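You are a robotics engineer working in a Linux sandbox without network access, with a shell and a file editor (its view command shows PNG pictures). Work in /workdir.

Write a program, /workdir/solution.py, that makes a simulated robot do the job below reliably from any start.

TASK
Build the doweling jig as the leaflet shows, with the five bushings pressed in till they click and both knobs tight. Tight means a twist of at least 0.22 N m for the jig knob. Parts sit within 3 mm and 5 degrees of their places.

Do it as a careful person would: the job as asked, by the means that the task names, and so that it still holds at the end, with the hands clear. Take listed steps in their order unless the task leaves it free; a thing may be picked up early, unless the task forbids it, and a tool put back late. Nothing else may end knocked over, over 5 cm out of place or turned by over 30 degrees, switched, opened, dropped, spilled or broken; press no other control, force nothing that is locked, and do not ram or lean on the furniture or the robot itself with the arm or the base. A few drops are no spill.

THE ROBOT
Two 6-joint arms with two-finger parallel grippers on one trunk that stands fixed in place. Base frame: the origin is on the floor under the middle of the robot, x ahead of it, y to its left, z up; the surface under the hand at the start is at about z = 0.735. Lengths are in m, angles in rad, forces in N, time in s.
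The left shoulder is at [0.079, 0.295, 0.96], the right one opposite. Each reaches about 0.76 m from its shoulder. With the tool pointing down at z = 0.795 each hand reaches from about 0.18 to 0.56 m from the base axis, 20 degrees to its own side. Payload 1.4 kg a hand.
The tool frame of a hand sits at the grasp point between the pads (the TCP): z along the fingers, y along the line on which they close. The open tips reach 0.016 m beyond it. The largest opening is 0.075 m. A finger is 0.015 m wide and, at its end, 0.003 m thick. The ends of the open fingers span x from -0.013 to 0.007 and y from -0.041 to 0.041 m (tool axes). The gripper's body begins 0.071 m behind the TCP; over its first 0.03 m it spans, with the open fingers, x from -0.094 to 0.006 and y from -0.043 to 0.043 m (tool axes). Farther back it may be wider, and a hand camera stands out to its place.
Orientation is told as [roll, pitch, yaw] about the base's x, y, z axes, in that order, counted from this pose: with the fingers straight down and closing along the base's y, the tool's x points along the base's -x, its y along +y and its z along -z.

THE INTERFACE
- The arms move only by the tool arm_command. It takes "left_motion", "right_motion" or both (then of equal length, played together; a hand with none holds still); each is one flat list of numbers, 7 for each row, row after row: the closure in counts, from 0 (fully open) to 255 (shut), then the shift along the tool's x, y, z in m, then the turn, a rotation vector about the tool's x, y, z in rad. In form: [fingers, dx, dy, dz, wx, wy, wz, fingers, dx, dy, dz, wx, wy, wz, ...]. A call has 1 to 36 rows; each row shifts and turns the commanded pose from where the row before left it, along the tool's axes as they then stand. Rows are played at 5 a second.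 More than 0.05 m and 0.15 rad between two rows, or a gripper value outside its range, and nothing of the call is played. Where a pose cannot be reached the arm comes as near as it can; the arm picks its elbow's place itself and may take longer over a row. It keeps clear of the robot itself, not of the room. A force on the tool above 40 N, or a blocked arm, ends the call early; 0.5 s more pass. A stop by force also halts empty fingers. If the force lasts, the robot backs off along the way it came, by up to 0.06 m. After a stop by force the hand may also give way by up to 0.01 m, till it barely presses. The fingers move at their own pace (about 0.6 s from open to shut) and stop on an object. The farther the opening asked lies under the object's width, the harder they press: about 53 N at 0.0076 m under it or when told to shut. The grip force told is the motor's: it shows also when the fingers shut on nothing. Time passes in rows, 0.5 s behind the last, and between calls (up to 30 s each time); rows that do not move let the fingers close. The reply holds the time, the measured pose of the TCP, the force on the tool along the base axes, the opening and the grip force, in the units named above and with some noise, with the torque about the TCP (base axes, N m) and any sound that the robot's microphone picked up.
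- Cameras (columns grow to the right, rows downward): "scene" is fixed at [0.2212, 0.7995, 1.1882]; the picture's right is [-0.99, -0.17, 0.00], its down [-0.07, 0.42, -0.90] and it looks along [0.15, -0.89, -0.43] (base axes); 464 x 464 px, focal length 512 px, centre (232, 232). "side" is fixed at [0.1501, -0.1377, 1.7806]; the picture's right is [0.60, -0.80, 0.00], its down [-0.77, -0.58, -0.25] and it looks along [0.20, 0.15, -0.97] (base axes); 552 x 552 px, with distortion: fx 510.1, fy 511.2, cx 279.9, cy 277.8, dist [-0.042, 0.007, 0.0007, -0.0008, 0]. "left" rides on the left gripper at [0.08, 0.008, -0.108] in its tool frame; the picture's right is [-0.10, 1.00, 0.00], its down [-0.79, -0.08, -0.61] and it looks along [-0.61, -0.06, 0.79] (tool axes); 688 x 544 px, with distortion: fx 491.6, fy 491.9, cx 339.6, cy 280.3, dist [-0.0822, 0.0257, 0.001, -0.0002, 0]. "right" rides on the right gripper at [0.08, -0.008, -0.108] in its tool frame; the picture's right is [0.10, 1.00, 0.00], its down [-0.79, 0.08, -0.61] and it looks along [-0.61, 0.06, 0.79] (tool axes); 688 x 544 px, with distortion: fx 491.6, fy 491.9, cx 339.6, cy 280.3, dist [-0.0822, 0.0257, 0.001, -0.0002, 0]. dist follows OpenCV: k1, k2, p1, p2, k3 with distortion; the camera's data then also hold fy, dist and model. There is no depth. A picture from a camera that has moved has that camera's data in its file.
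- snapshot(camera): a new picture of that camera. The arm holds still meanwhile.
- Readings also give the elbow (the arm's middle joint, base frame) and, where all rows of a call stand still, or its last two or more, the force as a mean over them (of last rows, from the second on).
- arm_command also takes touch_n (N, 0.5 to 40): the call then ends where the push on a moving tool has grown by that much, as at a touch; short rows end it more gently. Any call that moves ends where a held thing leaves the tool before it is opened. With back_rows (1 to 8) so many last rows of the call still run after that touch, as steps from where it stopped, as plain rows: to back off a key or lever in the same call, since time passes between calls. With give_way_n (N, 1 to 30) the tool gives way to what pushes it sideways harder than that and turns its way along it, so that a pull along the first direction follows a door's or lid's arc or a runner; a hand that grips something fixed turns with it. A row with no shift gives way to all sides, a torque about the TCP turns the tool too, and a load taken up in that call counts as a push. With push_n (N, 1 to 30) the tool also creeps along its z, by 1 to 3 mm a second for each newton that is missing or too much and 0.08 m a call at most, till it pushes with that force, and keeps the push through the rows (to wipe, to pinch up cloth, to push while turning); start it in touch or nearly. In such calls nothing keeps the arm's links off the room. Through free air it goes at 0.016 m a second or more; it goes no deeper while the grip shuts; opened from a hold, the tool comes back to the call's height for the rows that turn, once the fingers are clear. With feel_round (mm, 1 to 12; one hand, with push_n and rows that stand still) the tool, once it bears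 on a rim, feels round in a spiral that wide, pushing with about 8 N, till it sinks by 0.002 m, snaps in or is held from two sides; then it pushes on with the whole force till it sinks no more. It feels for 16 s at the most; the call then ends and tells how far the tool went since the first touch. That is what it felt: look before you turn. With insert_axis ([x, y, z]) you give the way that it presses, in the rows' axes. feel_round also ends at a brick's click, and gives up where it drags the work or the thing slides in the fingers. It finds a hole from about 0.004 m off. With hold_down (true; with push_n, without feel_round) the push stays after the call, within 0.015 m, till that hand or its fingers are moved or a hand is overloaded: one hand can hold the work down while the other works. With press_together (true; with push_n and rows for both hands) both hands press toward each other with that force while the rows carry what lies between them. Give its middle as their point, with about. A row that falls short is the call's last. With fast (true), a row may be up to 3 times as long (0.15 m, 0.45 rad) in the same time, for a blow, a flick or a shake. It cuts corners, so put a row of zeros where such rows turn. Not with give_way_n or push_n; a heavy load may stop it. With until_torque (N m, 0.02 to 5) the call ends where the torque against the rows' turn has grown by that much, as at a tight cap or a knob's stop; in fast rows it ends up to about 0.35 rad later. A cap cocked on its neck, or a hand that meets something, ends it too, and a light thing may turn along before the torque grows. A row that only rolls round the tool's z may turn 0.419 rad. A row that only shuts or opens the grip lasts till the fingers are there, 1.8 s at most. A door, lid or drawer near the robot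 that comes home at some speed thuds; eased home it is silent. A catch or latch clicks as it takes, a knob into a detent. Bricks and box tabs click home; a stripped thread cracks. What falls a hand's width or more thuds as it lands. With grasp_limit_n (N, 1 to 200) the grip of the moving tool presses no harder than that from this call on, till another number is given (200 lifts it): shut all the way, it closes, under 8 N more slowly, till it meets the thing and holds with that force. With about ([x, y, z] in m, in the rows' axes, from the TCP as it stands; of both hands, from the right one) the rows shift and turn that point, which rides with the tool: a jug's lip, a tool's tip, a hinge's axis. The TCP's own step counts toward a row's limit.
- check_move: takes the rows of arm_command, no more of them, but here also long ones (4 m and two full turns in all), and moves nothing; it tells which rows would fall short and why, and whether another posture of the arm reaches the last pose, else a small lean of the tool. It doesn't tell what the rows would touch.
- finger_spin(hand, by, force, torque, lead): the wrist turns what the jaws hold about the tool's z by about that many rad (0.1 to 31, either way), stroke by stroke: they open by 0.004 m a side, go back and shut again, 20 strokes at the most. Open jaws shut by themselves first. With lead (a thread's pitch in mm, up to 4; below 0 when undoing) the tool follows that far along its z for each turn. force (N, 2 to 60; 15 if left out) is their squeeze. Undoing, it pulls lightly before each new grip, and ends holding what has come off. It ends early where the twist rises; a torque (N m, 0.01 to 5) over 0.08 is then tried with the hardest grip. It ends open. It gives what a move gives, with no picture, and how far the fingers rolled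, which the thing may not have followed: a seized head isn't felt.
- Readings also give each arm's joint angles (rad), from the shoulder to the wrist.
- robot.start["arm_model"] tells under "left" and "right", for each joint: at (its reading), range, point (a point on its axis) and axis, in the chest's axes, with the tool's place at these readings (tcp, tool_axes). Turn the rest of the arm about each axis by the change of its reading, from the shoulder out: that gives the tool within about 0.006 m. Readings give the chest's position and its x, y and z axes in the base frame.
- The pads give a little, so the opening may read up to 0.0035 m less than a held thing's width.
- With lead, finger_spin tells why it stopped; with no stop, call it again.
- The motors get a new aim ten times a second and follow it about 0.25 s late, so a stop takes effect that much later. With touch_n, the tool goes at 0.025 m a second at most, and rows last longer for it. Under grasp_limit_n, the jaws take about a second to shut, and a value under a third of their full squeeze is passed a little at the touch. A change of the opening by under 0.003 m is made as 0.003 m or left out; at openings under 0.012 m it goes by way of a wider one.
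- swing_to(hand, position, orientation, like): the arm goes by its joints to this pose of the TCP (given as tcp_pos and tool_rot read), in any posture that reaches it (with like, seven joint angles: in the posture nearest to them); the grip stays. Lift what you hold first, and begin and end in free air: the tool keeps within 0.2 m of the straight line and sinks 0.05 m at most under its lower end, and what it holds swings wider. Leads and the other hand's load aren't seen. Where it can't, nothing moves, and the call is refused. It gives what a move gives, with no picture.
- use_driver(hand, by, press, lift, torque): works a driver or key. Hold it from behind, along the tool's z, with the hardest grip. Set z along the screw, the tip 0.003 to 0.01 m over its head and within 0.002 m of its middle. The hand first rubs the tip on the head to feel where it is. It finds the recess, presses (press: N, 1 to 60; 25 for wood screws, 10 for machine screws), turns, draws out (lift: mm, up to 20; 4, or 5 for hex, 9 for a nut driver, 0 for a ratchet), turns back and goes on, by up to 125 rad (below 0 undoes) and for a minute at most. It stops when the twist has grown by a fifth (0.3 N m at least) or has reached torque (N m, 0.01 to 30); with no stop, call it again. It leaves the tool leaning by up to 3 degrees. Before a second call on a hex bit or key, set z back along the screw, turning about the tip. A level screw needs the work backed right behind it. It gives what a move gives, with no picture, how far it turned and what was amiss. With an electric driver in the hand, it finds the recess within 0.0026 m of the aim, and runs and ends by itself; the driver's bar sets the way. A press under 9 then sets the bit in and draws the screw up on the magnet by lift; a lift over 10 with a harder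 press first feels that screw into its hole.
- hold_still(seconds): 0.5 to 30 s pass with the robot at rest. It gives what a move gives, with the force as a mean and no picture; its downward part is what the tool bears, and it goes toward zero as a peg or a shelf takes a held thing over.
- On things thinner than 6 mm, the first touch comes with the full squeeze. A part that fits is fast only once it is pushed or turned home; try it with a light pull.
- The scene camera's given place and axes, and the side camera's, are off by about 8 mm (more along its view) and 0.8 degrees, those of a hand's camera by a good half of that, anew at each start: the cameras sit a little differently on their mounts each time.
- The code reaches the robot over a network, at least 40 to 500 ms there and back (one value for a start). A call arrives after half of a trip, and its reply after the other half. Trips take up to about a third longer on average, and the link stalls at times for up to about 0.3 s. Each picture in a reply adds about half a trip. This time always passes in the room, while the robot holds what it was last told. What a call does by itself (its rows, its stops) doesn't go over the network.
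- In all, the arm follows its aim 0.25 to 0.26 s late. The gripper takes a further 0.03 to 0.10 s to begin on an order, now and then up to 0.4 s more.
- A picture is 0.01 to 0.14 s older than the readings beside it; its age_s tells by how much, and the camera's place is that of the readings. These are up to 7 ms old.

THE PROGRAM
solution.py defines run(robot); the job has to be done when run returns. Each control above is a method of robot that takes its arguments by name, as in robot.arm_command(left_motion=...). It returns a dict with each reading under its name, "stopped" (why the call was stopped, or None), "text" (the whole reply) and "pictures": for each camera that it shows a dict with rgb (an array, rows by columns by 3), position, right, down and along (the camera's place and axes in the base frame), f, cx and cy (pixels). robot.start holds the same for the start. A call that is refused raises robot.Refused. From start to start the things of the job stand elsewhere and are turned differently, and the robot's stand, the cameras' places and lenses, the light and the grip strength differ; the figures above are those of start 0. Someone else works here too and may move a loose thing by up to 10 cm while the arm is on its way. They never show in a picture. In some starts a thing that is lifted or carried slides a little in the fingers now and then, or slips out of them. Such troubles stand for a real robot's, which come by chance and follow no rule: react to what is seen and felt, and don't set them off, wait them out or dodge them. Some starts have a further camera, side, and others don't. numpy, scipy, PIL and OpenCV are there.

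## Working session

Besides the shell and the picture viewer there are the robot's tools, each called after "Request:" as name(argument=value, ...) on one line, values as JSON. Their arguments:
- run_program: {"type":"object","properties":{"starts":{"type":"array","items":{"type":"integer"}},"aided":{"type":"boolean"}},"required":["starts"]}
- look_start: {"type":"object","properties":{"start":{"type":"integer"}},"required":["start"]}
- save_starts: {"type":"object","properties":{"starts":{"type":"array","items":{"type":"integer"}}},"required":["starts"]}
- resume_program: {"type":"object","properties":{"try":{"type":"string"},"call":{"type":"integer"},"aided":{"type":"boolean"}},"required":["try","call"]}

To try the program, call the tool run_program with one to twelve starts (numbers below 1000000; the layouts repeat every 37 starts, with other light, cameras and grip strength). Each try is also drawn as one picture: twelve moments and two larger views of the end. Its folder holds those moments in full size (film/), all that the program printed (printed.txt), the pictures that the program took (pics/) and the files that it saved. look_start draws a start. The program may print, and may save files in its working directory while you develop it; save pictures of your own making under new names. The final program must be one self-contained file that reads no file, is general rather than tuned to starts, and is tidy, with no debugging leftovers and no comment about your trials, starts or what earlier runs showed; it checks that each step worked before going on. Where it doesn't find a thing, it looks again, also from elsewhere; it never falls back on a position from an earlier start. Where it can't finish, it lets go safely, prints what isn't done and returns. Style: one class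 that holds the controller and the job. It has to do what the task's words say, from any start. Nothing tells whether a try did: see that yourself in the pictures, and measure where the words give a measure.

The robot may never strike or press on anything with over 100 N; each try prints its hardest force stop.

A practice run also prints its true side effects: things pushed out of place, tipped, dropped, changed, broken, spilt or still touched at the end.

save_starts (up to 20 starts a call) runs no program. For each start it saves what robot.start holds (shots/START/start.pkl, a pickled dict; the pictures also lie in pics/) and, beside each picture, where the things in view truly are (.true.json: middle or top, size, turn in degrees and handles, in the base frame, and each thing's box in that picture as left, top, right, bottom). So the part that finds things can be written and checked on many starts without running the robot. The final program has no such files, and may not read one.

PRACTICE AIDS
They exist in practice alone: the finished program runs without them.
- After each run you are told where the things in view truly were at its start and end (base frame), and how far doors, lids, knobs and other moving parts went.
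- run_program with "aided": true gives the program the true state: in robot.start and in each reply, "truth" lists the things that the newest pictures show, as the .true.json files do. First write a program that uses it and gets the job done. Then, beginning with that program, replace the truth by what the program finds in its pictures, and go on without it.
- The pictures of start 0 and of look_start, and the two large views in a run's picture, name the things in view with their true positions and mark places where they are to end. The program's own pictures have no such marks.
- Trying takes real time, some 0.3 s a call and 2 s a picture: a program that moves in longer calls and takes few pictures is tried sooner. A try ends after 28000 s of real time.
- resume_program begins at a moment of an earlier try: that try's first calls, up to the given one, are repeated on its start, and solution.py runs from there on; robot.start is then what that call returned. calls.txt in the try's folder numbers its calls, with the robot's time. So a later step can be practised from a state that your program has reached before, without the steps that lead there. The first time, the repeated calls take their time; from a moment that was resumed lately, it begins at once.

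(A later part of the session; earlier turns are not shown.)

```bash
        for attempts_left in range(7, -1, -1):
            try:
                if seat.part is None:
                    self.fetch(seat)
                if seat.kind in HEADS:
                    self.press(seat)
                if seat.kind == "knob":
                    self.screw_down(seat)
                seat.done = True
                return
            except Mishap as mishap:
                if not attempts_left:
                    raise
                self.recover(mishap)

    def recover(self, mishap):
        print(f"Trying again: {mishap}.")
        if isinstance(mishap, Lost):
            spot = self.where(mishap.part)[:3, 3]
            self.parts = [part for part in self.parts if part is not mishap.part]
        for hand in HANDS:
            if self.tool(hand)[2, 3] < TABLE + 0.15:
                self.relax(hand)
                self.rise(hand)
        if isinstance(mishap, Lost):
            self.search(mishap.part.kind, spot)

    def build(self):
        try:
            self.find_all()
            for seat in self.seats:
                self.fit(seat)
        except (Mishap, self.robot.Refused) as mishap:
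            print(f"Stopped: {mishap}.")
        for hand in HANDS:
            self.park(hand)
        undone = [seat.kind for seat in self.seats if not seat.done]
        print("Not done: " + ", ".join(undone) + "." if undone else "The jig is built.")


def run(robot):
    JigBuilder(robot).build()
E
python3 - <<'E'
s=open('/workdir/dev/e_class.py').read()
s=s.replace('''class JigBuilder:''','''class Lost(Mishap):
    """A part is no longer where it was believed to be."""

    def __init__(self, part, message):
        super().__init__(message)
        self.part = part


class JigBuilder:''')
open('/workdir/dev/e_class.py','w').write(s)
s=open('/workdir/dev/c_parts.py').read()
s=s.replace("LYING_GRIPS = {","KNOB_HOLDS = grips(38, 20, (-1, 8), 8, (0,), range(-40, 31, 10)).hold\nPITCH, TIGHT, ARC_STEP = 1.25 * MM, 0.45, 6 * DEG\nLYING_GRIPS = {")
s=s.replace("def grips(width, height, pad, floor, turns=(0, 180), leans=range(-50, 36, 5), offsets=(0,), rolls=(0,)):","def grips(width, height, pad, floor, turns=(0, 180), leans=range(-50, 36, 5), offsets=(0,), rolls=(0,), least=-3):")
s=s.replace("    return Record(width=np.full(len(hold), width * MM), hold","    return Record(width=np.full(len(hold), width * MM), least=np.full(len(hold), least * MM),\n                  hold")
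s=s.replace("range(-30, 31, 10)).ravel(), range(-130, 131, 5))","range(-30, 31, 10)).ravel(), range(-130, 131, 5), least=0.5)")
s=s.replace("it then tips into line with the pads as they close.","it then tips into line with the pads as they close. In a good grip the\n    opening reads at least so much less than the width.")
open('/workdir/dev/c_parts.py','w').write(s)
s=open('/workdir/dev/h_plan.py').read()
s=s.replace("width=grip.width[index], aslant=taking[hand][:, index].argmin(), goal=goal, stage=None)","width=grip.width[index], least=grip.least[index], aslant=taking[hand][:, index].argmin(),\n                              roll=norm(twist_between(grip.take[index], grip.hold[index])[3:]), goal=goal, stage=None)")
open('/workdir/dev/h_plan.py','w').write(s)
s=open('/workdir/dev/g_move.py').read()
a=s.index("    def settle("); b=s.index("    def park(")
s=s[:a]+'''    def settle(self, hand, aim, across, along, points=((0, 0, 0.01),), tries=5):
        """Works the soft arm up to this pose, till these points of the tool's frame are near enough across and along
        the vertical. Returns the miss that is left, in multiples of what was allowed."""
        for left in range(tries, -1, -1):
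            miss = place(self.tool(hand), points) - place(aim, points)
            miss = max(np.hypot(miss[:, 0], miss[:, 1]).max() / across, abs(miss[:, 2]).max() / along)
            if miss < 1 or not left or norm(self.lead(hand)) > 0.025:
                return miss
            self.steer(hand, [aim])

'''+s[b:]
s=s.replace("def rows(self, hand, aims, step=0.045, straight=True):\n        \"\"\"Rows that lead the hand's command through these poses, straight or by its joints.\"\"\"","def rows(self, hand, aims, step=0.045, straight=True, fast=False):\n        \"\"\"Rows that lead the hand's command through these poses, straight or by its joints.\"\"\"")
s=s.replace("count = int(max(norm(whole[:3]) / step, norm(whole[3:]) / (3.1 * step))) + 1","longest = np.array([step, 0.148]) * (2.2 if fast else 1)\n            count = int(max(np.linalg.norm(whole.reshape(2, 3), axis=1) / longest)) + 1")
s=s.replace("< (0.049, 0.148)).all()","< longest * (1.08, 1)).all()")
open('/workdir/dev/g_move.py','w').write(s)
s=open('/workdir/dev/i_act.py').read()
s=s.replace("for tool in back], 0.1)}, fast=True)","for tool in back], fast=True)}, fast=True)")
open('/workdir/dev/i_act.py','w').write(s)
# dev layer
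s=open('/workdir/dev/z_dev.py').read()
s=s[:s.index("    def cheat_survey")]
a=s.index("def _truth_frame"); b=s.index("class Dev(")
s=s[:a]+s[b:]
s=s.replace("        return r\n    def sight","        s.watch()\n        return r\n    def sight")
s+='''    seen_truth={}
    def watch(s):
        pass
    def true_of(s,part):
        T=[t for t in s.robot.truth or [] if _NAMES.get(t['name'])==part.kind]
        if not T: return ''
        t=min(T,key=lambda t:norm(t['centre']-s.where(part)[:3,3])); return f"TRUE {t['centre']} y{t['yaw']} t{t['tilt']}"
    def survey(s,offset):
        s.quiet=True; t=_time.time(); super().survey(offset); s.quiet=False
        s.note('survey',round(_time.time()-t),'s real; lacking',[k for k in list(RESTS)+['leaflet'] if s.lacking(k)])
    def look_at(s,spot,d):
        q=s.quiet; s.quiet=False; V=super().look_at(spot,d); s.quiet=q; s.note('  look_at',spot,d,[v.hand for v in V]); s.close=V; return V
    def best_sightings(s,views,spot,kinds,ways=1):
        r=super().best_sightings(views,spot,kinds,ways)
        if len(views)==1 and r: s.note('   sightings',spot[:2],[(k.kind[:6],round(float(k.score),2)) for k in r[:3]])
        return r
    def accept(s,views,g):
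        q=s.quiet; s.quiet=len(views)>1; super().accept(views,g); s.quiet=q; s.note('  found',g.kind,round(float(g.score),2),s.parts[-1].frame[:3,3]*1000)
    def identify(s,views,kind,frames,reach):
        r=super().identify(views,kind,frames,reach); s.last_score=r.score; return r
    def refind(s,view,part):
        try: super().refind(view,part)
        finally: s.note('  refind',part.kind,round(float(s.last_score),2),s.true_of(part))
    def plan(s,parts,goals,rise):
        t=_time.time(); m=super().plan(parts,goals,rise)
        if np.isfinite(m.cost): s.note('plan',m.part.kind,m.hand,f'cost {m.cost:.1f} stage',m.stage is not None and m.stage[:2,3],f'lean {np.arccos(-(s.where(m.part)@m.take)[2,2])/DEG:.0f}>{np.arccos(-m.hold[2,2])/DEG:.0f} roll {m.roll/DEG:.0f} aslant {m.aslant} {_time.time()-t:.0f}s')
        return m
    def pick(s,m):
        try: super().pick(m)
        finally: s.note('  picked',m.part.kind,f"width {s.reading[m.hand+'_gripper_width']/MM:.1f}/{m.width/MM:.0f}",s.reading[m.hand+'_grasp_force'])
    def feed(s,m,goal,entry,end):
        n=s.robot.n; e=twist_between(goal,s.where(m.part)); h=super().feed(m,goal,entry,end); e2=twist_between(goal,s.where(m.part))
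        s.note(f'  feed {s.robot.n-n} calls from',e[:3]/MM,e[3:]/DEG,'to',e2[:3]/MM,s.reading[m.hand+'_force'],s.true_of(m.part)); return h
    def stroke(s,hand,axis,angle,piece,force,limit):
        r=super().stroke(hand,axis,angle,piece,force,limit); s.note(f'  stroke {r[0]/DEG:.0f}/{angle/DEG:.0f} F{force}',r[1],[(t['centre'][2],t['yaw']) for t in s.robot.truth or [] if t['name']=='jig bed' or t['name']=='jig knob' and t['centre'][2]>.8]); return r
    def lean_on(s,hand,tools,point,force,rest=2,**o):
        r=super().lean_on(hand,tools,point,force,rest,**o)
        if s.closure[hand]==255 and s.reading[hand+'_gripper_width']<0.01: s.note('  press',force,s.reading[hand+'_force'],(s.tool(hand)-tools[0])[:3,3]/MM,f'lean {np.arccos(-tools[0][2,2])/DEG:.0f}')
        return r
    def fit(s,seat):
        if not seat.done: s.checkpoint(seat.kind); super().fit(seat)
    def find_all(s):
        if s.bench_area is None: super().find_all()
    def recover(s,m):
        s.note('MISHAP',m); super().recover(m)
'''
s=s.replace("not in('robot','reading','shown','views')","not in('robot','reading','shown','views','close')")
open('/workdir/dev/z_dev.py','w').write(s)
E
cat > dev/x_full.py <<'E'
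def run(robot):
    import traceback
    J=Dev(Spy(robot))
    try: J.build()
    except Exception: print(traceback.format_exc()[-700:])
    print('\n'*3,'.'*3000)
E
sed -i "s/print('\\\\n'\*3,'.'\*3000)//" dev/x_full.py; cat dev/x_full.py; ./mk.sh x_full; python3 -c "import pyflakes" 2>&1 | tail -1
cat > tmp/t8.py <<'E'
exec(open('/workdir/dev/lab.py').read())
for s in map(int,sys.argv[1:]):
    t0=time.time(); J,V=survey_views(f'007_start{s}'); it=iter(V); asked=[]
    def look(h): v=next(it); J.take_in(v); return v
    J.play=lambda *a,**k:None; J.look=look; J.look_at=lambda spot,d: asked.append(spot) or []
    J.survey((0,0,0))
    T=[t for t in TRUTH[s] if t['name']=='jig bed'][0]; G=J.bed.frame@inverse(pose((*T['centre'][:2],TABLE),rot_z(T['yaw']*DEG)))
    tr=[(NAMES[t['name']],place(G,t['centre'])) for t in TRUTH[s] if t['name'] in NAMES]
    def label(p): d,k=min((norm(c[:2]-p[:2]),k) for k,c in tr); return k if d<0.02 else '-'
    L=[p for p in J.parts if p.kind=='leaflet']
    print(s,'wrong',[p.kind for p in J.parts if p.kind not in('leaflet','holder') and label(p.frame[:3,3])!=p.kind],'lack',[k[:5] for k in RESTS for _ in range(J.lacking(k))],'asked',[label(a)[:5] for a in asked],'leaf',L and (L[0].frame[:2,3]-J.bed.frame[:2,3],round(heading(L[0].frame[:3,0])/DEG)),round(time.time()-t0),flush=True)
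E
export OMP_NUM_THREADS=1; (python3 tmp/t8.py 0 1 3 8 13 17 > tmp/o1 2>&1 &  python3 tmp/t8.py 20 27 29 30 35 36 > tmp/o2 2>&1; wait); cat tmp/o1 tmp/o2 | tr -d "'" | cut -c1-200
```

```text
def run(robot):
    import traceback
    J=Dev(Spy(robot))
    try: J.build()
    except Exception: print(traceback.format_exc()[-700:])
    
ModuleNotFoundError: No module named 'pyflakes'
0 wrong [] lack [small, small, mediu, mediu] asked [mediu, mediu, small, small, -, -, -, -] leaf (array([ 0.25, -0.01]), -6) 45
1 wrong [] lack [mediu, mediu] asked [mediu, mediu, -, -, -, -, -, -] leaf (array([0.24, 0.05]), -6) 38
3 wrong [] lack [space, small, mediu, mediu] asked [small, mediu, mediu, -, -, -, -, -] leaf (array([0.25, 0.03]), -2) 63
8 wrong [] lack [space, washe, knob, small, mediu, mediu] asked [small, mediu, washe, knob, mediu, -, -, -] leaf (array([0.24, 0.09]), 2) 66
13 wrong [] lack [small, mediu, mediu] asked [small, mediu, -, -, mediu, -, -, -] leaf (array([ 0.24, -0.04]), -7) 53
17 wrong [] lack [stop, washe, small, mediu, mediu, large] asked [mediu, large, mediu, small, -, washe, -, -] leaf (array([ 0.26, -0.04]), -6) 61
20 wrong [] lack [small, mediu, mediu] asked [mediu, small, mediu, -, -, -, -, -] leaf (array([ 0.26, -0.03]), -7) 52
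27 wrong [] lack [knob, small, mediu, mediu] asked [small, mediu, mediu, knob, -, -, -, -] leaf (array([ 0.24, -0.03]), -4) 63
29 wrong [] lack [washe, knob, small, small, mediu, mediu] asked [small, small, mediu, washe, mediu, -, -, -] leaf (array([ 0.25, -0.04]), -7) 53
30 wrong [] lack [mediu, mediu] asked [mediu, mediu, -, -, -, -, -, -] leaf (array([ 0.24, -0.14]), -9) 55
35 wrong [] lack [knob, small, mediu, mediu] asked [mediu, small, mediu, knob, -, -, -, -] leaf (array([0.24, 0.  ]), 0) 52
36 wrong [] lack [mediu, mediu] asked [mediu, mediu, -, -, -, -, -, -] leaf (array([ 0.23, -0.04]), -6) 42
```

```bash
cd /workdir && ls && wc -l dev/*.py && cat mk.sh
```

```text
__pycache__
dev
mk.sh
mont.py
pics
runs
shots
solution.py
start0
tmp
   163 dev/a_geom.py
   101 dev/b_shapes.py
    72 dev/base.py
   200 dev/c_parts.py
   161 dev/d_image.py
    15 dev/e1.py
    30 dev/e2.py
    31 dev/e3.py
   236 dev/e_class.py
   203 dev/f_find.py
   148 dev/g_move.py
   109 dev/h_plan.py
   331 dev/i_act.py
    94 dev/j_job.py
    66 dev/lab.py
    40 dev/shapefit.py
   102 dev/vis0.py
     6 dev/x_full.py
    16 dev/x_probe.py
    26 dev/x_servo.py
    14 dev/x_survey.py
    53 dev/x_try.py
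    99 dev/z_dev.py
  2316 total
#!/bin/bash
# mk.sh [x_name]: core + dev helpers + experiment
cd /workdir; cat dev/[a-m]_*.py dev/z_dev.py dev/$1.py > solution.py; python3 -m py_compile solution.py
```

```bash
cd /workdir && cat dev/a_geom.py dev/b_shapes.py dev/c_parts.py
```

```text
from itertools import product
from types import SimpleNamespace as Record

import cv2
import numpy as np
from scipy.spatial.transform import Rotation

MM = 1e-3
DEG = np.pi / 180
UP = np.array([0.0, 0.0, 1.0])
TABLE = 0.735
HANDS = ("left", "right")
SIDE = {"left": 1.0, "right": -1.0}

# ---------------------------------------------------------------- poses (4 x 4)


def rot_x(a):
    c, s = np.cos(a), np.sin(a)
    return np.array([[1, 0, 0], [0, c, -s], [0, s, c]])


def rot_y(a):
    c, s = np.cos(a), np.sin(a)
    return np.array([[c, 0, s], [0, 1, 0], [-s, 0, c]])


def rot_z(a):
    c, s = np.cos(a), np.sin(a)
    return np.array([[c, -s, 0], [s, c, 0], [0, 0, 1]])


def rot(vector):
    return cv2.Rodrigues(np.asarray(vector, float))[0]


def rot_vector(matrix):
    return Rotation.from_matrix(matrix).as_rotvec()


def pose(position=(0, 0, 0), axes=np.eye(3)):
    out = np.eye(4)
    out[:3, :3], out[:3, 3] = axes, position
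    return out


def inverse(frame):
    return pose(-frame[:3, :3].T @ frame[:3, 3], frame[:3, :3].T)


def place(frame, points):
    return np.asarray(points) @ frame[:3, :3].T + frame[:3, 3]


def local(frame, points):
    return (np.asarray(points) - frame[:3, 3]) @ frame[:3, :3]


def shifted(frame, offset):
    return pose(frame[:3, 3] + offset, frame[:3, :3])


def twisted(frame, twist):
    """The frame shifted by twist[:3] and turned about its own origin by twist[3:]."""
    return pose(frame[:3, 3] + twist[:3], rot(twist[3:]) @ frame[:3, :3])


def turned(frame, centre, angle):
    """The frame turned about the vertical through a point."""
    return pose(centre, rot_z(angle)) @ shifted(frame, -np.asarray(centre))


def twist_between(a, b):
    return np.r_[b[:3, 3] - a[:3, 3], rot_vector(b[:3, :3] @ a[:3, :3].T)]


def heading(vector):
    return np.arctan2(vector[1], vector[0])


def wrap(angle, period=2 * np.pi):
    return (angle + period / 2) % period - period / 2


def norm(vector):
    return float(np.linalg.norm(vector))


# ---------------------------------------------------------------- the arms

DOWN = np.diag([-1.0, 1.0, -1.0])
LINKS = np.array([[20, 0, 0], [0, 0, 264], [245, 0, 60], [0, 0, -74], [0, 0, 0], [-44, 0, -166.3]]) * MM
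JOINT_LOW = np.array([-2.5, -1.535, -1.535, -3.106, -1.535, -2.059])
JOINT_HIGH = np.array([2.5, 2.059, 1.483, -0.035, 1.535, 2.059])
STIFFNESS = np.array([80, 80, 80, 10, 10, 10])
FOREARM, ELBOW_BEND = np.hypot(0.245, 0.06), np.arctan2(0.245, 0.06)


def shoulder(hand):
    return np.array([0.06, 0.3 * SIDE[hand], 0.96])


def chain(hand, joints, trunk=np.eye(4)):
    """The tool's pose, and a point on and the direction of each joint's axis."""
    at, axes, points, directions = place(trunk, shoulder(hand)), trunk[:3, :3], [], []
    for turn, axis, angle, link in zip((rot_z, rot_y, rot_y, rot_y, rot_x, rot_z), (2, 1, 1, 1, 0, 2), joints, LINKS):
        axes = axes @ turn(angle)
        points.append(at)
        directions.append(axes[:, axis])
        at = at + axes @ link
    return pose(at, axes @ DOWN), np.array(points), np.array(directions)


def solve_joints(hand, tools):
    """Elbow-up joint angles for one or many tool poses; past its reach the arm is stretched out."""
    axes = tools[..., :3, :3] @ DOWN
    x, y, z = np.moveaxis(tools[..., :3, 3] - axes @ LINKS[5] - shoulder(hand), -1, 0)
    swing = np.arctan2(y, x)
    cos, sin = np.cos(swing)[..., None], np.sin(swing)[..., None]
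    ahead, aside = cos * axes[..., 0, :] + sin * axes[..., 1, :], cos * axes[..., 1, :] - sin * axes[..., 0, :]
    pitch = np.arctan2(ahead[..., 2], axes[..., 2, 2])
    out, up, upper = np.hypot(x, y) - LINKS[0, 0] - LINKS[3, 2] * np.sin(pitch), z - LINKS[3, 2] * np.cos(pitch), LINKS[1, 2]
    bend = np.arccos(np.clip((out**2 + up**2 - upper**2 - FOREARM**2) / (2 * upper * FOREARM), -1, 1))
    lift = np.arctan2(out, up) - np.arctan2(FOREARM * np.sin(bend), upper + FOREARM * np.cos(bend))
    elbow = bend - ELBOW_BEND
    return np.stack([swing, lift, elbow, pitch - lift - elbow, np.arcsin(np.clip(-aside[..., 2], -1, 1)),
                     np.arctan2(aside[..., 0], aside[..., 1])], -1)


def joint_margin(joints):
    """How far (rad) each posture is from a joint's end or a stretched elbow."""
    return np.minimum(np.minimum(joints - JOINT_LOW, JOINT_HIGH - joints).min(-1), 0.5 * (joints[..., 2] + ELBOW_BEND - 0.25))


# An arm's calibration: 6 joint zero errors, the camera's shift and turn on its mount, 5 gains for the sag
# of the joints under the arm's weight, the play that the 6 joints have taken up, and the trunk's shift and lean.
MOUNT, PLAY, TRUNK = slice(6, 12), slice(17, 23), slice(23, 29)
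JOINT_PLAY = np.array([0.15, 0.08, 0.1, 0.2, 0.2, 0.25]) * DEG
CALIBRATION_MEAN = np.r_[np.zeros(12), np.array([0.04, 0.2, 0.25, 0.25, 0.3]) * DEG, np.zeros(12)]
CALIBRATION_SPREAD = np.r_[np.full(6, 2.2 * DEG), np.full(3, 5.5 * MM), np.full(3, 0.45 * DEG),
                           np.array([0.03, 0.1, 0.1, 0.2, 0.2]) * DEG, JOINT_PLAY,
                           np.full(3, 0.8 * MM), np.full(3, 0.15 * DEG)]
SHARED_SPREAD = np.r_[np.zeros(TRUNK.start + 2), 3 * MM, 1.2 * DEG, 1.2 * DEG, 0]
CHEST = pose((0, 0, 0.96))


def error_basis(hand, joints):
    """The matrix that turns a calibration into the joints' errors in this posture."""
    tool, points, directions = chain(hand, joints)
    weights = ((points[1] + points[2]) / 2, 11.8), ((points[2] + points[3]) / 2, 9.8), (points[3], 4.4), \
        (points[4], 3.9), (place(tool, (-0.044, 0, -0.11)), 6.9)
    load = [sum(w * ((at[0] - points[j, 0]) * directions[j, 1] - (at[1] - points[j, 1]) * directions[j, 0])
                for at, w in weights[j - 1:]) for j in (1, 3, 4)]
    basis = np.eye(6, TRUNK.stop) + np.eye(6, TRUNK.stop, PLAY.start)
    basis[[1, 3, 4, 3, 4], 12 + np.arange(5)] = load[0], np.tanh(load[1] / 0.1), np.tanh(load[2] / 0.1), *load[1:]
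    return basis


def screws(at, axes):
    """Shifts along and turns about these axes through a point, as motions (v, w) of the base frame."""
    return np.block([[axes, np.cross(at, axes.T).T], [np.zeros((3, 3)), axes]])


# ---------------------------------------------------------------- shapes (given in mm)


def block(length, width, bottom, top):
    return Record(kind="block", low=np.array([-length / 2, -width / 2, bottom]) * MM,
                  high=np.array([length / 2, width / 2, top]) * MM)


def drum(diameter, bottom, top, x=0, y=0, rims=(True, True), lobes=0):
    return Record(kind="drum", at=np.array([x, y]) * MM, radius=diameter / 2 * MM, bottom=bottom * MM, top=top * MM,
                  rims=rims, lobes=lobes * MM)


def ring(diameter, z, x=0, y=0, facing=1):
    return Record(kind="ring", at=np.array([x, y]) * MM, radius=diameter / 2 * MM, z=z * MM, facing=facing)


def outline(shape, eye, step):
    """Points and tangents of the edges of a shape that face the eye, all in the shape's frame."""
    points, tangents = [], []

    def line(a, b):
        count = max(2, int(norm(b - a) / step))
        points.append(a + (np.arange(count)[:, None] + 0.5) / count * (b - a))
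        tangents.append(np.tile((b - a) / norm(b - a), (count, 1)))

    for solid in shape:
        if solid.kind == "block":
            ends = np.array([solid.low, solid.high])
            faces = np.array([eye < solid.low, eye > solid.high])
            for a, b, c in (0, 1, 2), (1, 2, 0), (2, 0, 1):
                for i, j in np.ndindex(2, 2):
                    if faces[i, b] or faces[j, c]:
                        edge = ends.copy()
                        edge[:, b], edge[:, c] = ends[i, b], ends[j, c]
                        line(*edge)
            continue
        angle = np.linspace(0, 2 * np.pi, max(12, int(9 * solid.radius / step)), endpoint=False)
        out, along = np.c_[np.cos(angle), np.sin(angle), 0 * angle], np.c_[-np.sin(angle), np.cos(angle), 0 * angle]
        if solid.kind == "ring":
            if (eye[2] - solid.z) * solid.facing > 0.2 * norm(eye - (*solid.at, solid.z)):
                points.append(out * solid.radius + (*solid.at, solid.z))
                tangents.append(along)
            continue
        radius = solid.radius + solid.lobes * np.cos(5 * angle)[:, None]
        along = along * radius - out * 5 * solid.lobes * np.sin(5 * angle)[:, None]
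        rim, along = out * radius + (*solid.at, 0), along / np.linalg.norm(along, axis=1, keepdims=True)
        wall = (eye[0] - rim[:, 0]) * along[:, 1] > (eye[1] - rim[:, 1]) * along[:, 0]
        for z, cap, drawn in zip((solid.bottom, solid.top), (eye[2] < solid.bottom, eye[2] > solid.top), solid.rims):
            if drawn:
                points.append(rim[wall | cap] + z * UP)
                tangents.append(along[wall | cap])
        away = eye[:2] - solid.at
        if not solid.lobes and norm(away) > 0.25 * abs(eye[2] - solid.top) + solid.radius:
            for a in heading(away) + np.array([-1, 1]) * np.arccos(solid.radius / norm(away)):
                foot = solid.at + solid.radius * np.array([np.cos(a), np.sin(a)])
                line(np.r_[foot, solid.bottom], np.r_[foot, solid.top])
    return np.vstack(points), np.vstack(tangents)


def crossed(shape, points, eye, grow=-0.4 * MM):
    """Which of the lines of sight from these points to the eye pass through the shape."""
    sight = eye - points
    sight[abs(sight) < 1e-9] = 1e-9
    hit = np.zeros(len(points), bool)
    for solid in shape:
        if solid.kind == "block":
            a, b = (solid.low - grow - points) / sight, (solid.high + grow - points) / sight
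            enter, leave = np.minimum(a, b).max(1), np.maximum(a, b).min(1)
        elif solid.kind == "drum":
            a, b = (solid.bottom - grow - points[:, 2]) / sight[:, 2], (solid.top + grow - points[:, 2]) / sight[:, 2]
            off, flat = points[:, :2] - solid.at, sight[:, :2]
            square = (flat**2).sum(1)
            middle = -(off * flat).sum(1) / square
            radius = solid.radius + grow
            if solid.lobes:
                where = off + flat * b[:, None]
                radius = radius + solid.lobes * np.cos(5 * np.arctan2(where[:, 1], where[:, 0]))
            half = np.sqrt(np.maximum(middle**2 - ((off**2).sum(1) - radius**2) / square, 0))
            enter, leave = np.maximum(np.minimum(a, b), middle - half), np.minimum(np.maximum(a, b), middle + half)
        else:
            continue
        hit |= np.minimum(leave, 1) > np.maximum(enter, 0) + 1e-7
    return hit


def distance_to(shape, points):
    """Distance from each point to the shape (negative inside)."""
    best = np.full(len(points), np.inf)
    for solid in shape:
        if solid.kind == "block":
            gap = np.maximum(solid.low - points, points - solid.high)
        elif solid.kind == "drum":
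            gap = np.c_[np.hypot(*(points[:, :2] - solid.at).T) - solid.radius - solid.lobes,
                        np.maximum(solid.bottom - points[:, 2], points[:, 2] - solid.top)]
        else:
            continue
        best = np.minimum(best, np.linalg.norm(np.maximum(gap, 0), axis=1) + np.minimum(gap.max(1), 0))
    return best


# ---------------------------------------------------------------- the jig and the gripper

BED_TOP, BAR_TOP, STUD_TOP, STUD_X, STUD_Y = 32, 92, 109, 110, -7.5
HEAD, SHANK = 10, 16
PEGS = (-55, 28.5), (55, 28.5), (-70, -1.5), (-70, -27.5)


def bushing(head, shank, bore):
    return [drum(head, 0, HEAD - 0.4), drum(shank, 1.5 - SHANK, 0, rims=(False, True)),
            drum(shank - 1.6, -SHANK, 0.5 - SHANK, rims=(True, False)), ring(bore, HEAD - 0.5), ring(bore, -SHANK, facing=-1)]


SHAPES = {
    "bed": [block(279.2, 109.1, 4.3, BED_TOP - 0.3)]
    + [drum(7.8, *span, x, STUD_Y) for x in (-STUD_X, STUD_X) for span in ((BED_TOP, BAR_TOP), (BAR_TOP, STUD_TOP))]
    + [drum(8, BED_TOP, BED_TOP + 10, x, y, rims=(True, False)) for x, y in PEGS],
    "holder": [block(124, 84, 0, 26)],
    "leaflet": [block(100, 450, 0, 305)],
    "bar": [block(259.8, 37.9, 0, 19.9)] + [ring(d, 20, x) for x, d in
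                                      ((-110, 9.1), (-62, 11.4), (-33, 14.4), (0, 17.4), (33, 14.4), (62, 11.4), (110, 9.1))],
    "fence": [block(169.7, 19.8, 0, 31.9)],
    "stop": [block(47.8, 21.8, 0, 27.8)],
    "spacer": [drum(29.9, 0, 39.9), ring(8.9, 39.9), ring(8.9, 0, facing=-1)],
    "washer": [drum(25.9, 0, 8), ring(8.7, 8), ring(8.7, 0, facing=-1)],
    "knob": [drum(35.2, 13.3, 25.6, lobes=2.75), drum(21.5, 0, 13.3)],
    "small bushing": bushing(16.9, 10.8, 6.2),
    "medium bushing": bushing(19.9, 13.8, 8.2),
    "large bushing": bushing(22.9, 16.8, 10.2),
}

RADIUS = {kind: np.linalg.norm(outline(shape, UP, 0.005)[0], axis=1).max() for kind, shape in SHAPES.items()}


def rest(height=0, tip=0, centre=0, step=360, period=360):
    """A way to lie on the bench, tipped about the own y: its frame, and the turns about the vertical that look different."""
    return Record(frame=pose((-centre * MM, 0, TABLE + height * MM), rot_y(tip * DEG)), turns=wrap(np.arange(0, period, step), period) * DEG)


def laid_out(way, spot):
    """The frames of a thing that rests this way over a spot (x, y, height above the bench)."""
    return np.array([pose(spot, rot_z(turn)) @ way.frame for turn in way.turns])


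HEADS = {"small bushing": 17, "medium bushing": 20, "large bushing": 23}
LYING = {kind: rest(0.491 * head, 79, -3, 15) for kind, head in HEADS.items()}
# The ways in which each kind can rest, the usual one first.
RESTS = {
    "holder": [rest(step=4, period=180)],
    "bar": [rest(step=15, period=180)],
    "fence": [rest(step=15, period=180)],
    "stop": [rest(step=12, period=180)],
    "spacer": [rest()],
    "washer": [rest()],
    "knob": [rest(step=12, period=72)],
    "small bushing": [LYING["small bushing"], rest(SHANK)],
    "medium bushing": [LYING["medium bushing"], rest(SHANK)],
    "large bushing": [rest(SHANK), LYING["large bushing"]],
}
FOOTPRINTS = {"bar": (0.262, 0.04), "holder": (0.126, 0.086), "fence": (0.172, 0.026)}
# The ranges of each kind's lightness, redness and yellowness against the bench.
COLOURS = {
    "bar": (0.1, 0.7, -0.08, 0.1, -0.05, 0.2), "holder": (0, 0.5, -0.05, 0.25, 0.15, 0.45),
    "fence": (-1.2, -0.25, 0.15, 0.45, 0.1, 0.4), "stop": (-0.9, -0.05, 0.4, 0.8, 0.1, 0.4),
    "spacer": (-0.55, 0.05, 0.17, 0.45, 0.42, 0.9), "washer": (-0.4, 0.7, -0.06, 0.07, -0.06, 0.1),
    "knob": (-1.3, -0.15, -0.05, 0.1, -0.05, 0.13), "small bushing": (-0.8, 0.3, 0.05, 0.33, 0.2, 1.5),
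    "medium bushing": (-0.45, 0.6, -0.05, 0.08, -0.05, 0.12), "large bushing": (-1.8, -0.6, -0.08, 0.08, -0.13, 0.06),
}
PLINTH = [block(360, 860, 792, 857)]

# A finger in the tool's frame (mm): for each z, how far its back lies outside of its pad, and the x of its heel.
FINGER_Z = np.array([-56, -50, -30, -13, 0, 5, 10, 16])
FINGER_BACK = np.array([22, 21.74, 13.45, 6.4, 4.09, 3.26, 2.42, 0.38])
FINGER_HEEL = np.array([-70, -64, -45.56, -30.1, -19.8, -15.94, -11.1, -5.35])
FINGER_FRONT, FINGER_TIP = 7, 16
OPEN = 0.075


def finger_corners(width, side):
    y = side * (width / 2 / MM + np.r_[FINGER_BACK, 0 * FINGER_Z, 0 * FINGER_Z])
    return np.c_[np.r_[np.full(2 * len(FINGER_Z), FINGER_FRONT), FINGER_HEEL], y, np.tile(FINGER_Z, 3)] * MM


def finger_edges(width):
    """Points and tangents of the edges of the open fingers that the hand's camera sees."""
    back, heel = np.linspace(13, -48, 30), np.linspace(15, -28, 22)
    lines = [np.c_[FINGER_FRONT + 0 * back, np.interp(back, FINGER_Z, FINGER_BACK), back],
             np.c_[np.interp(heel, FINGER_Z, FINGER_HEEL), np.interp(heel, [-30, -10, 5], [1.58, 0.32, 0]), heel],
             np.linspace((4, 0, FINGER_TIP), (-5, 0, FINGER_TIP), 6)]
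    lines = [(line * MM + (0, width / 2, 0)) * (1, side, 1) for line in lines for side in (-1, 1)]
    return np.vstack(lines), np.vstack([np.gradient(line, axis=0) for line in lines])


def gripper_points(width):
    """Points on the hand in the tool's frame, and the room that each of them needs."""
    z = np.array([16, 11, 5, -3, -12, -22, -33, -45, -56])
    back, heel = np.interp(z, FINGER_Z, FINGER_BACK), np.interp(z, FINGER_Z, FINGER_HEEL)
    finger = np.vstack([np.c_[FINGER_FRONT + share * (heel - FINGER_FRONT), width / 2 / MM + out * back, z]
                        for share, out in ((0, 0), (0, 1), (0.33, 0.8), (0.67, 0.6), (1, 0.2))])
    finger = np.vstack([finger, [(x, width / 2 / MM + out, -63) for x in (-94, -78) for out in (4, 22)]])
    palm = [(x, y, -71) for x in np.linspace(-82, 7, 6) for y in np.linspace(-43, 43, 6)]
    sides = [(x, y, -95) for x in (-82, -38, 7) for y in (-43, 43)] + [(-82, 0, -112), (20, 0, -122), (45, 0, -122)]
    camera = [(x, y, z) for x, z in ((70, -115), (90, -101), (104, -120), (85, -134)) for y in (-20, 0, 20)]
    wrist = [(-44 + r * np.cos(a), r * np.sin(a), z) for a in np.arange(8) * np.pi / 4 for r, z in ((30, -135), (80, -195))]
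    groups = finger, finger * (1, -1, 1), palm, sides, camera, wrist
    slack = 2 * [np.interp(finger[:, 2], (-56, -12, 16), (7, 3, 1.5))] + [np.full(len(group), 10) for group in groups[2:]]
    return np.vstack(groups) * MM, np.concatenate(slack) * MM


def grips(width, height, pad, floor, turns=(0, 180), leans=range(-50, 36, 5), offsets=(0,), rolls=(0,), least=-3):
    """Ways to hold a part (mm and degrees), as the tool's pose in the part's frame: the pad's point (x, z) lies
    at this height on the part's axis, or higher if the fingertips would be below the floor. A block may be taken with
    the hand rolled about its length; it then tips into line with the pads as they close. In a good grip the
    opening reads at least so much less than the width."""
    hold, take, cost = [], [], []
    for turn, lean, offset, roll in product(turns, leans, offsets, rolls):
        axes = rot_z(turn * DEG) @ rot_y(lean * DEG) @ DOWN
        at = (offset, 0, height) - axes @ (pad[0], 0, pad[1])
        at[2] = max(at[2], floor - min(axes[2] @ (x, 0, FINGER_TIP) for x in (FINGER_FRONT, FINGER_HEEL[-1])))
        middle = pose((0, 0, height * MM))
        hold.append(pose(at * MM, axes))
        take.append(middle @ pose(axes=rot_x(roll * DEG)) @ inverse(middle) @ hold[-1])
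        cost.append((offset / 40)**2 + abs(roll) / 8)
    return Record(width=np.full(len(hold), width * MM), least=np.full(len(hold), least * MM),
                  hold=np.array(hold), take=np.array(take), cost=np.array(cost))


def lying_grips(kind, head):
    """For a bushing on its side: square across the head, as deep as the bench allows, or, only to move it,
    askew or from end to end."""
    lying = shifted(LYING[kind].frame, (-LYING[kind].frame[0, 3], 0, 0))
    square = grips(head, 5, (0.5, 11.5), -9, np.add.outer((0, 180), range(-30, 31, 10)).ravel(), range(-130, 131, 5), least=0.5)
    tools = lying @ square.hold
    tips = np.array([(x, side * (head / 2 + GAP / MM + 1), FINGER_TIP) for x in (FINGER_FRONT, FINGER_HEEL[-1]) for side in (-1, 1)])
    back = np.maximum(TABLE + MM - tools[:, 2, 3] - (tools[:, 2, :3] @ tips.T * MM).min(1), 0) / np.maximum(-tools[:, 2, 2], 0.01)
    square.hold[:, :3, 3] -= back[:, None] * square.hold[:, :3, 2]
    square.take, square.cost = square.hold, 3 * abs(tools[:, 2, 1]) + back / (2 * MM)
    sets = [Record(**{name: values[back < 2.3 * MM] for name, values in vars(square).items()})]
    for width, x, turns in (head + 3, 5, (15, 30, 150, 165)), (28, -3, (60, 75, 90, 105, 120)):
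        loose = grips(width, 5, (0.5, 12), 1.5, np.r_[turns, np.add(turns, 180)])
        loose.hold = loose.take = inverse(lying) @ pose((x * MM, 0, TABLE)) @ loose.hold
        loose.cost += 1
        sets.append(loose)
    return Record(**{name: np.concatenate([getattr(one, name) for one in sets]) for name in vars(loose)})


GAP, LET_GO, HOVER = 4 * MM, 3 * MM, 45 * MM
DEAR, DETOUR = 4.0, 1.5
ALL_ROUND, ROLLS = range(0, 360, 15), (0, -6, 6, -12, 12, -18, 18, -25, 25)
GRIPS = {
    "stop": grips(22, 19, (-2, 7), 8, rolls=ROLLS),
    "fence": grips(20, 22, (-2, 6), 9, offsets=(0, -20, 20, -40, 40), rolls=ROLLS),
    "bar": grips(38, 11, (-2, 8), 2.5, offsets=(0, -16, 16, -47, 47)),
    "spacer": grips(30, 27, (-2, 6), 12, ALL_ROUND),
    "washer": grips(26, 4, (0.5, 12), 1.5, ALL_ROUND),
    "knob": grips(38, 20, (-1, 8), 8, range(18, 360, 36)),
    **{kind: grips(head, 5, (0.5, 10), -9, ALL_ROUND) for kind, head in HEADS.items()},
}
KNOB_HOLDS = grips(38, 20, (-1, 8), 8, (0,), range(-40, 31, 10)).hold
PITCH, TIGHT, ARC_STEP = 1.25 * MM, 0.45, 6 * DEG
LYING_GRIPS = {kind: lying_grips(kind, head) for kind, head in HEADS.items()}


def grips_for(part):
    return (GRIPS if part.frame[2, 2] > 0.7 else LYING_GRIPS)[part.kind]


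def facing(spot, yaws, leans):
    """Poses of the tool at a spot, for all these turns and leans (degrees)."""
    return np.array([pose(spot, rot_z(yaw * DEG) @ rot_y(lean * DEG) @ DOWN) for yaw, lean in product(yaws, leans)])


def new_seat(kind, x, y, z, entry, turns=ALL_ROUND):
    """A part's place in the bed's frame (mm), its equally good turns, and from how far above it is guided."""
    return Record(kind=kind, frames=np.array([pose(np.array([x, y, z]) * MM, rot_z(turn * DEG)) for turn in turns]),
                  entry=entry * MM, part=None, done=False)


def seats():
    """The places of the parts, in the order of the leaflet."""
    ends = -STUD_X, STUD_X
    return [new_seat("stop", -70, -14.5, BED_TOP, 14, (90, 270)), new_seat("fence", 0, 28.5, BED_TOP, 14, (0, 180)),
            *(new_seat("spacer", x, STUD_Y, BED_TOP, STUD_TOP - BED_TOP) for x in ends),
            new_seat("bar", 0, STUD_Y, BAR_TOP - 20, STUD_TOP - BAR_TOP + 20, (0, 180)),
            *(new_seat(size + " bushing", x, STUD_Y, BAR_TOP, SHANK) for size, x in
              (("small", -62), ("medium", -33), ("large", 0), ("medium", 33), ("small", 62))),
            *(new_seat("washer", x, STUD_Y, BAR_TOP, STUD_TOP - BAR_TOP) for x in ends),
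            *(new_seat("knob", x, STUD_Y, BAR_TOP + 8, STUD_TOP - BAR_TOP - 8, range(0, 360, 12)) for x in ends)]


# Where the hands go to look over the bench: x, y, z, lean and turn.
LOOKOUTS = {
    "left": ((0.35, 0.33, 1.01, -0.35, -1.3), (0.4, 0.31, 0.98, 0.15, -1.3), (0.36, 0.19, 1.03, -0.3, -1.3),
             (0.36, 0.09, 1.01, -0.15, -1.2), (0.46, 0.08, 0.97, -0.25, 0.1), (0.45, 0.16, 0.99, 0.3, 1.6)),
    "right": ((0.42, -0.39, 0.98, -0.25, 1.3), (0.44, -0.29, 0.98, -0.15, 1.4), (0.42, -0.16, 1.0, 0.25, -1.6),
              (0.46, -0.27, 0.97, -0.05, -1.6), (0.39, -0.41, 0.97, 0.05, -1.7), (0.39, -0.39, 0.99, 0.25, -1.9)),
}
MIDDLE = np.array([0.46, -0.14, TABLE])
SURE, LIKELY = 0.55, 0.42
```

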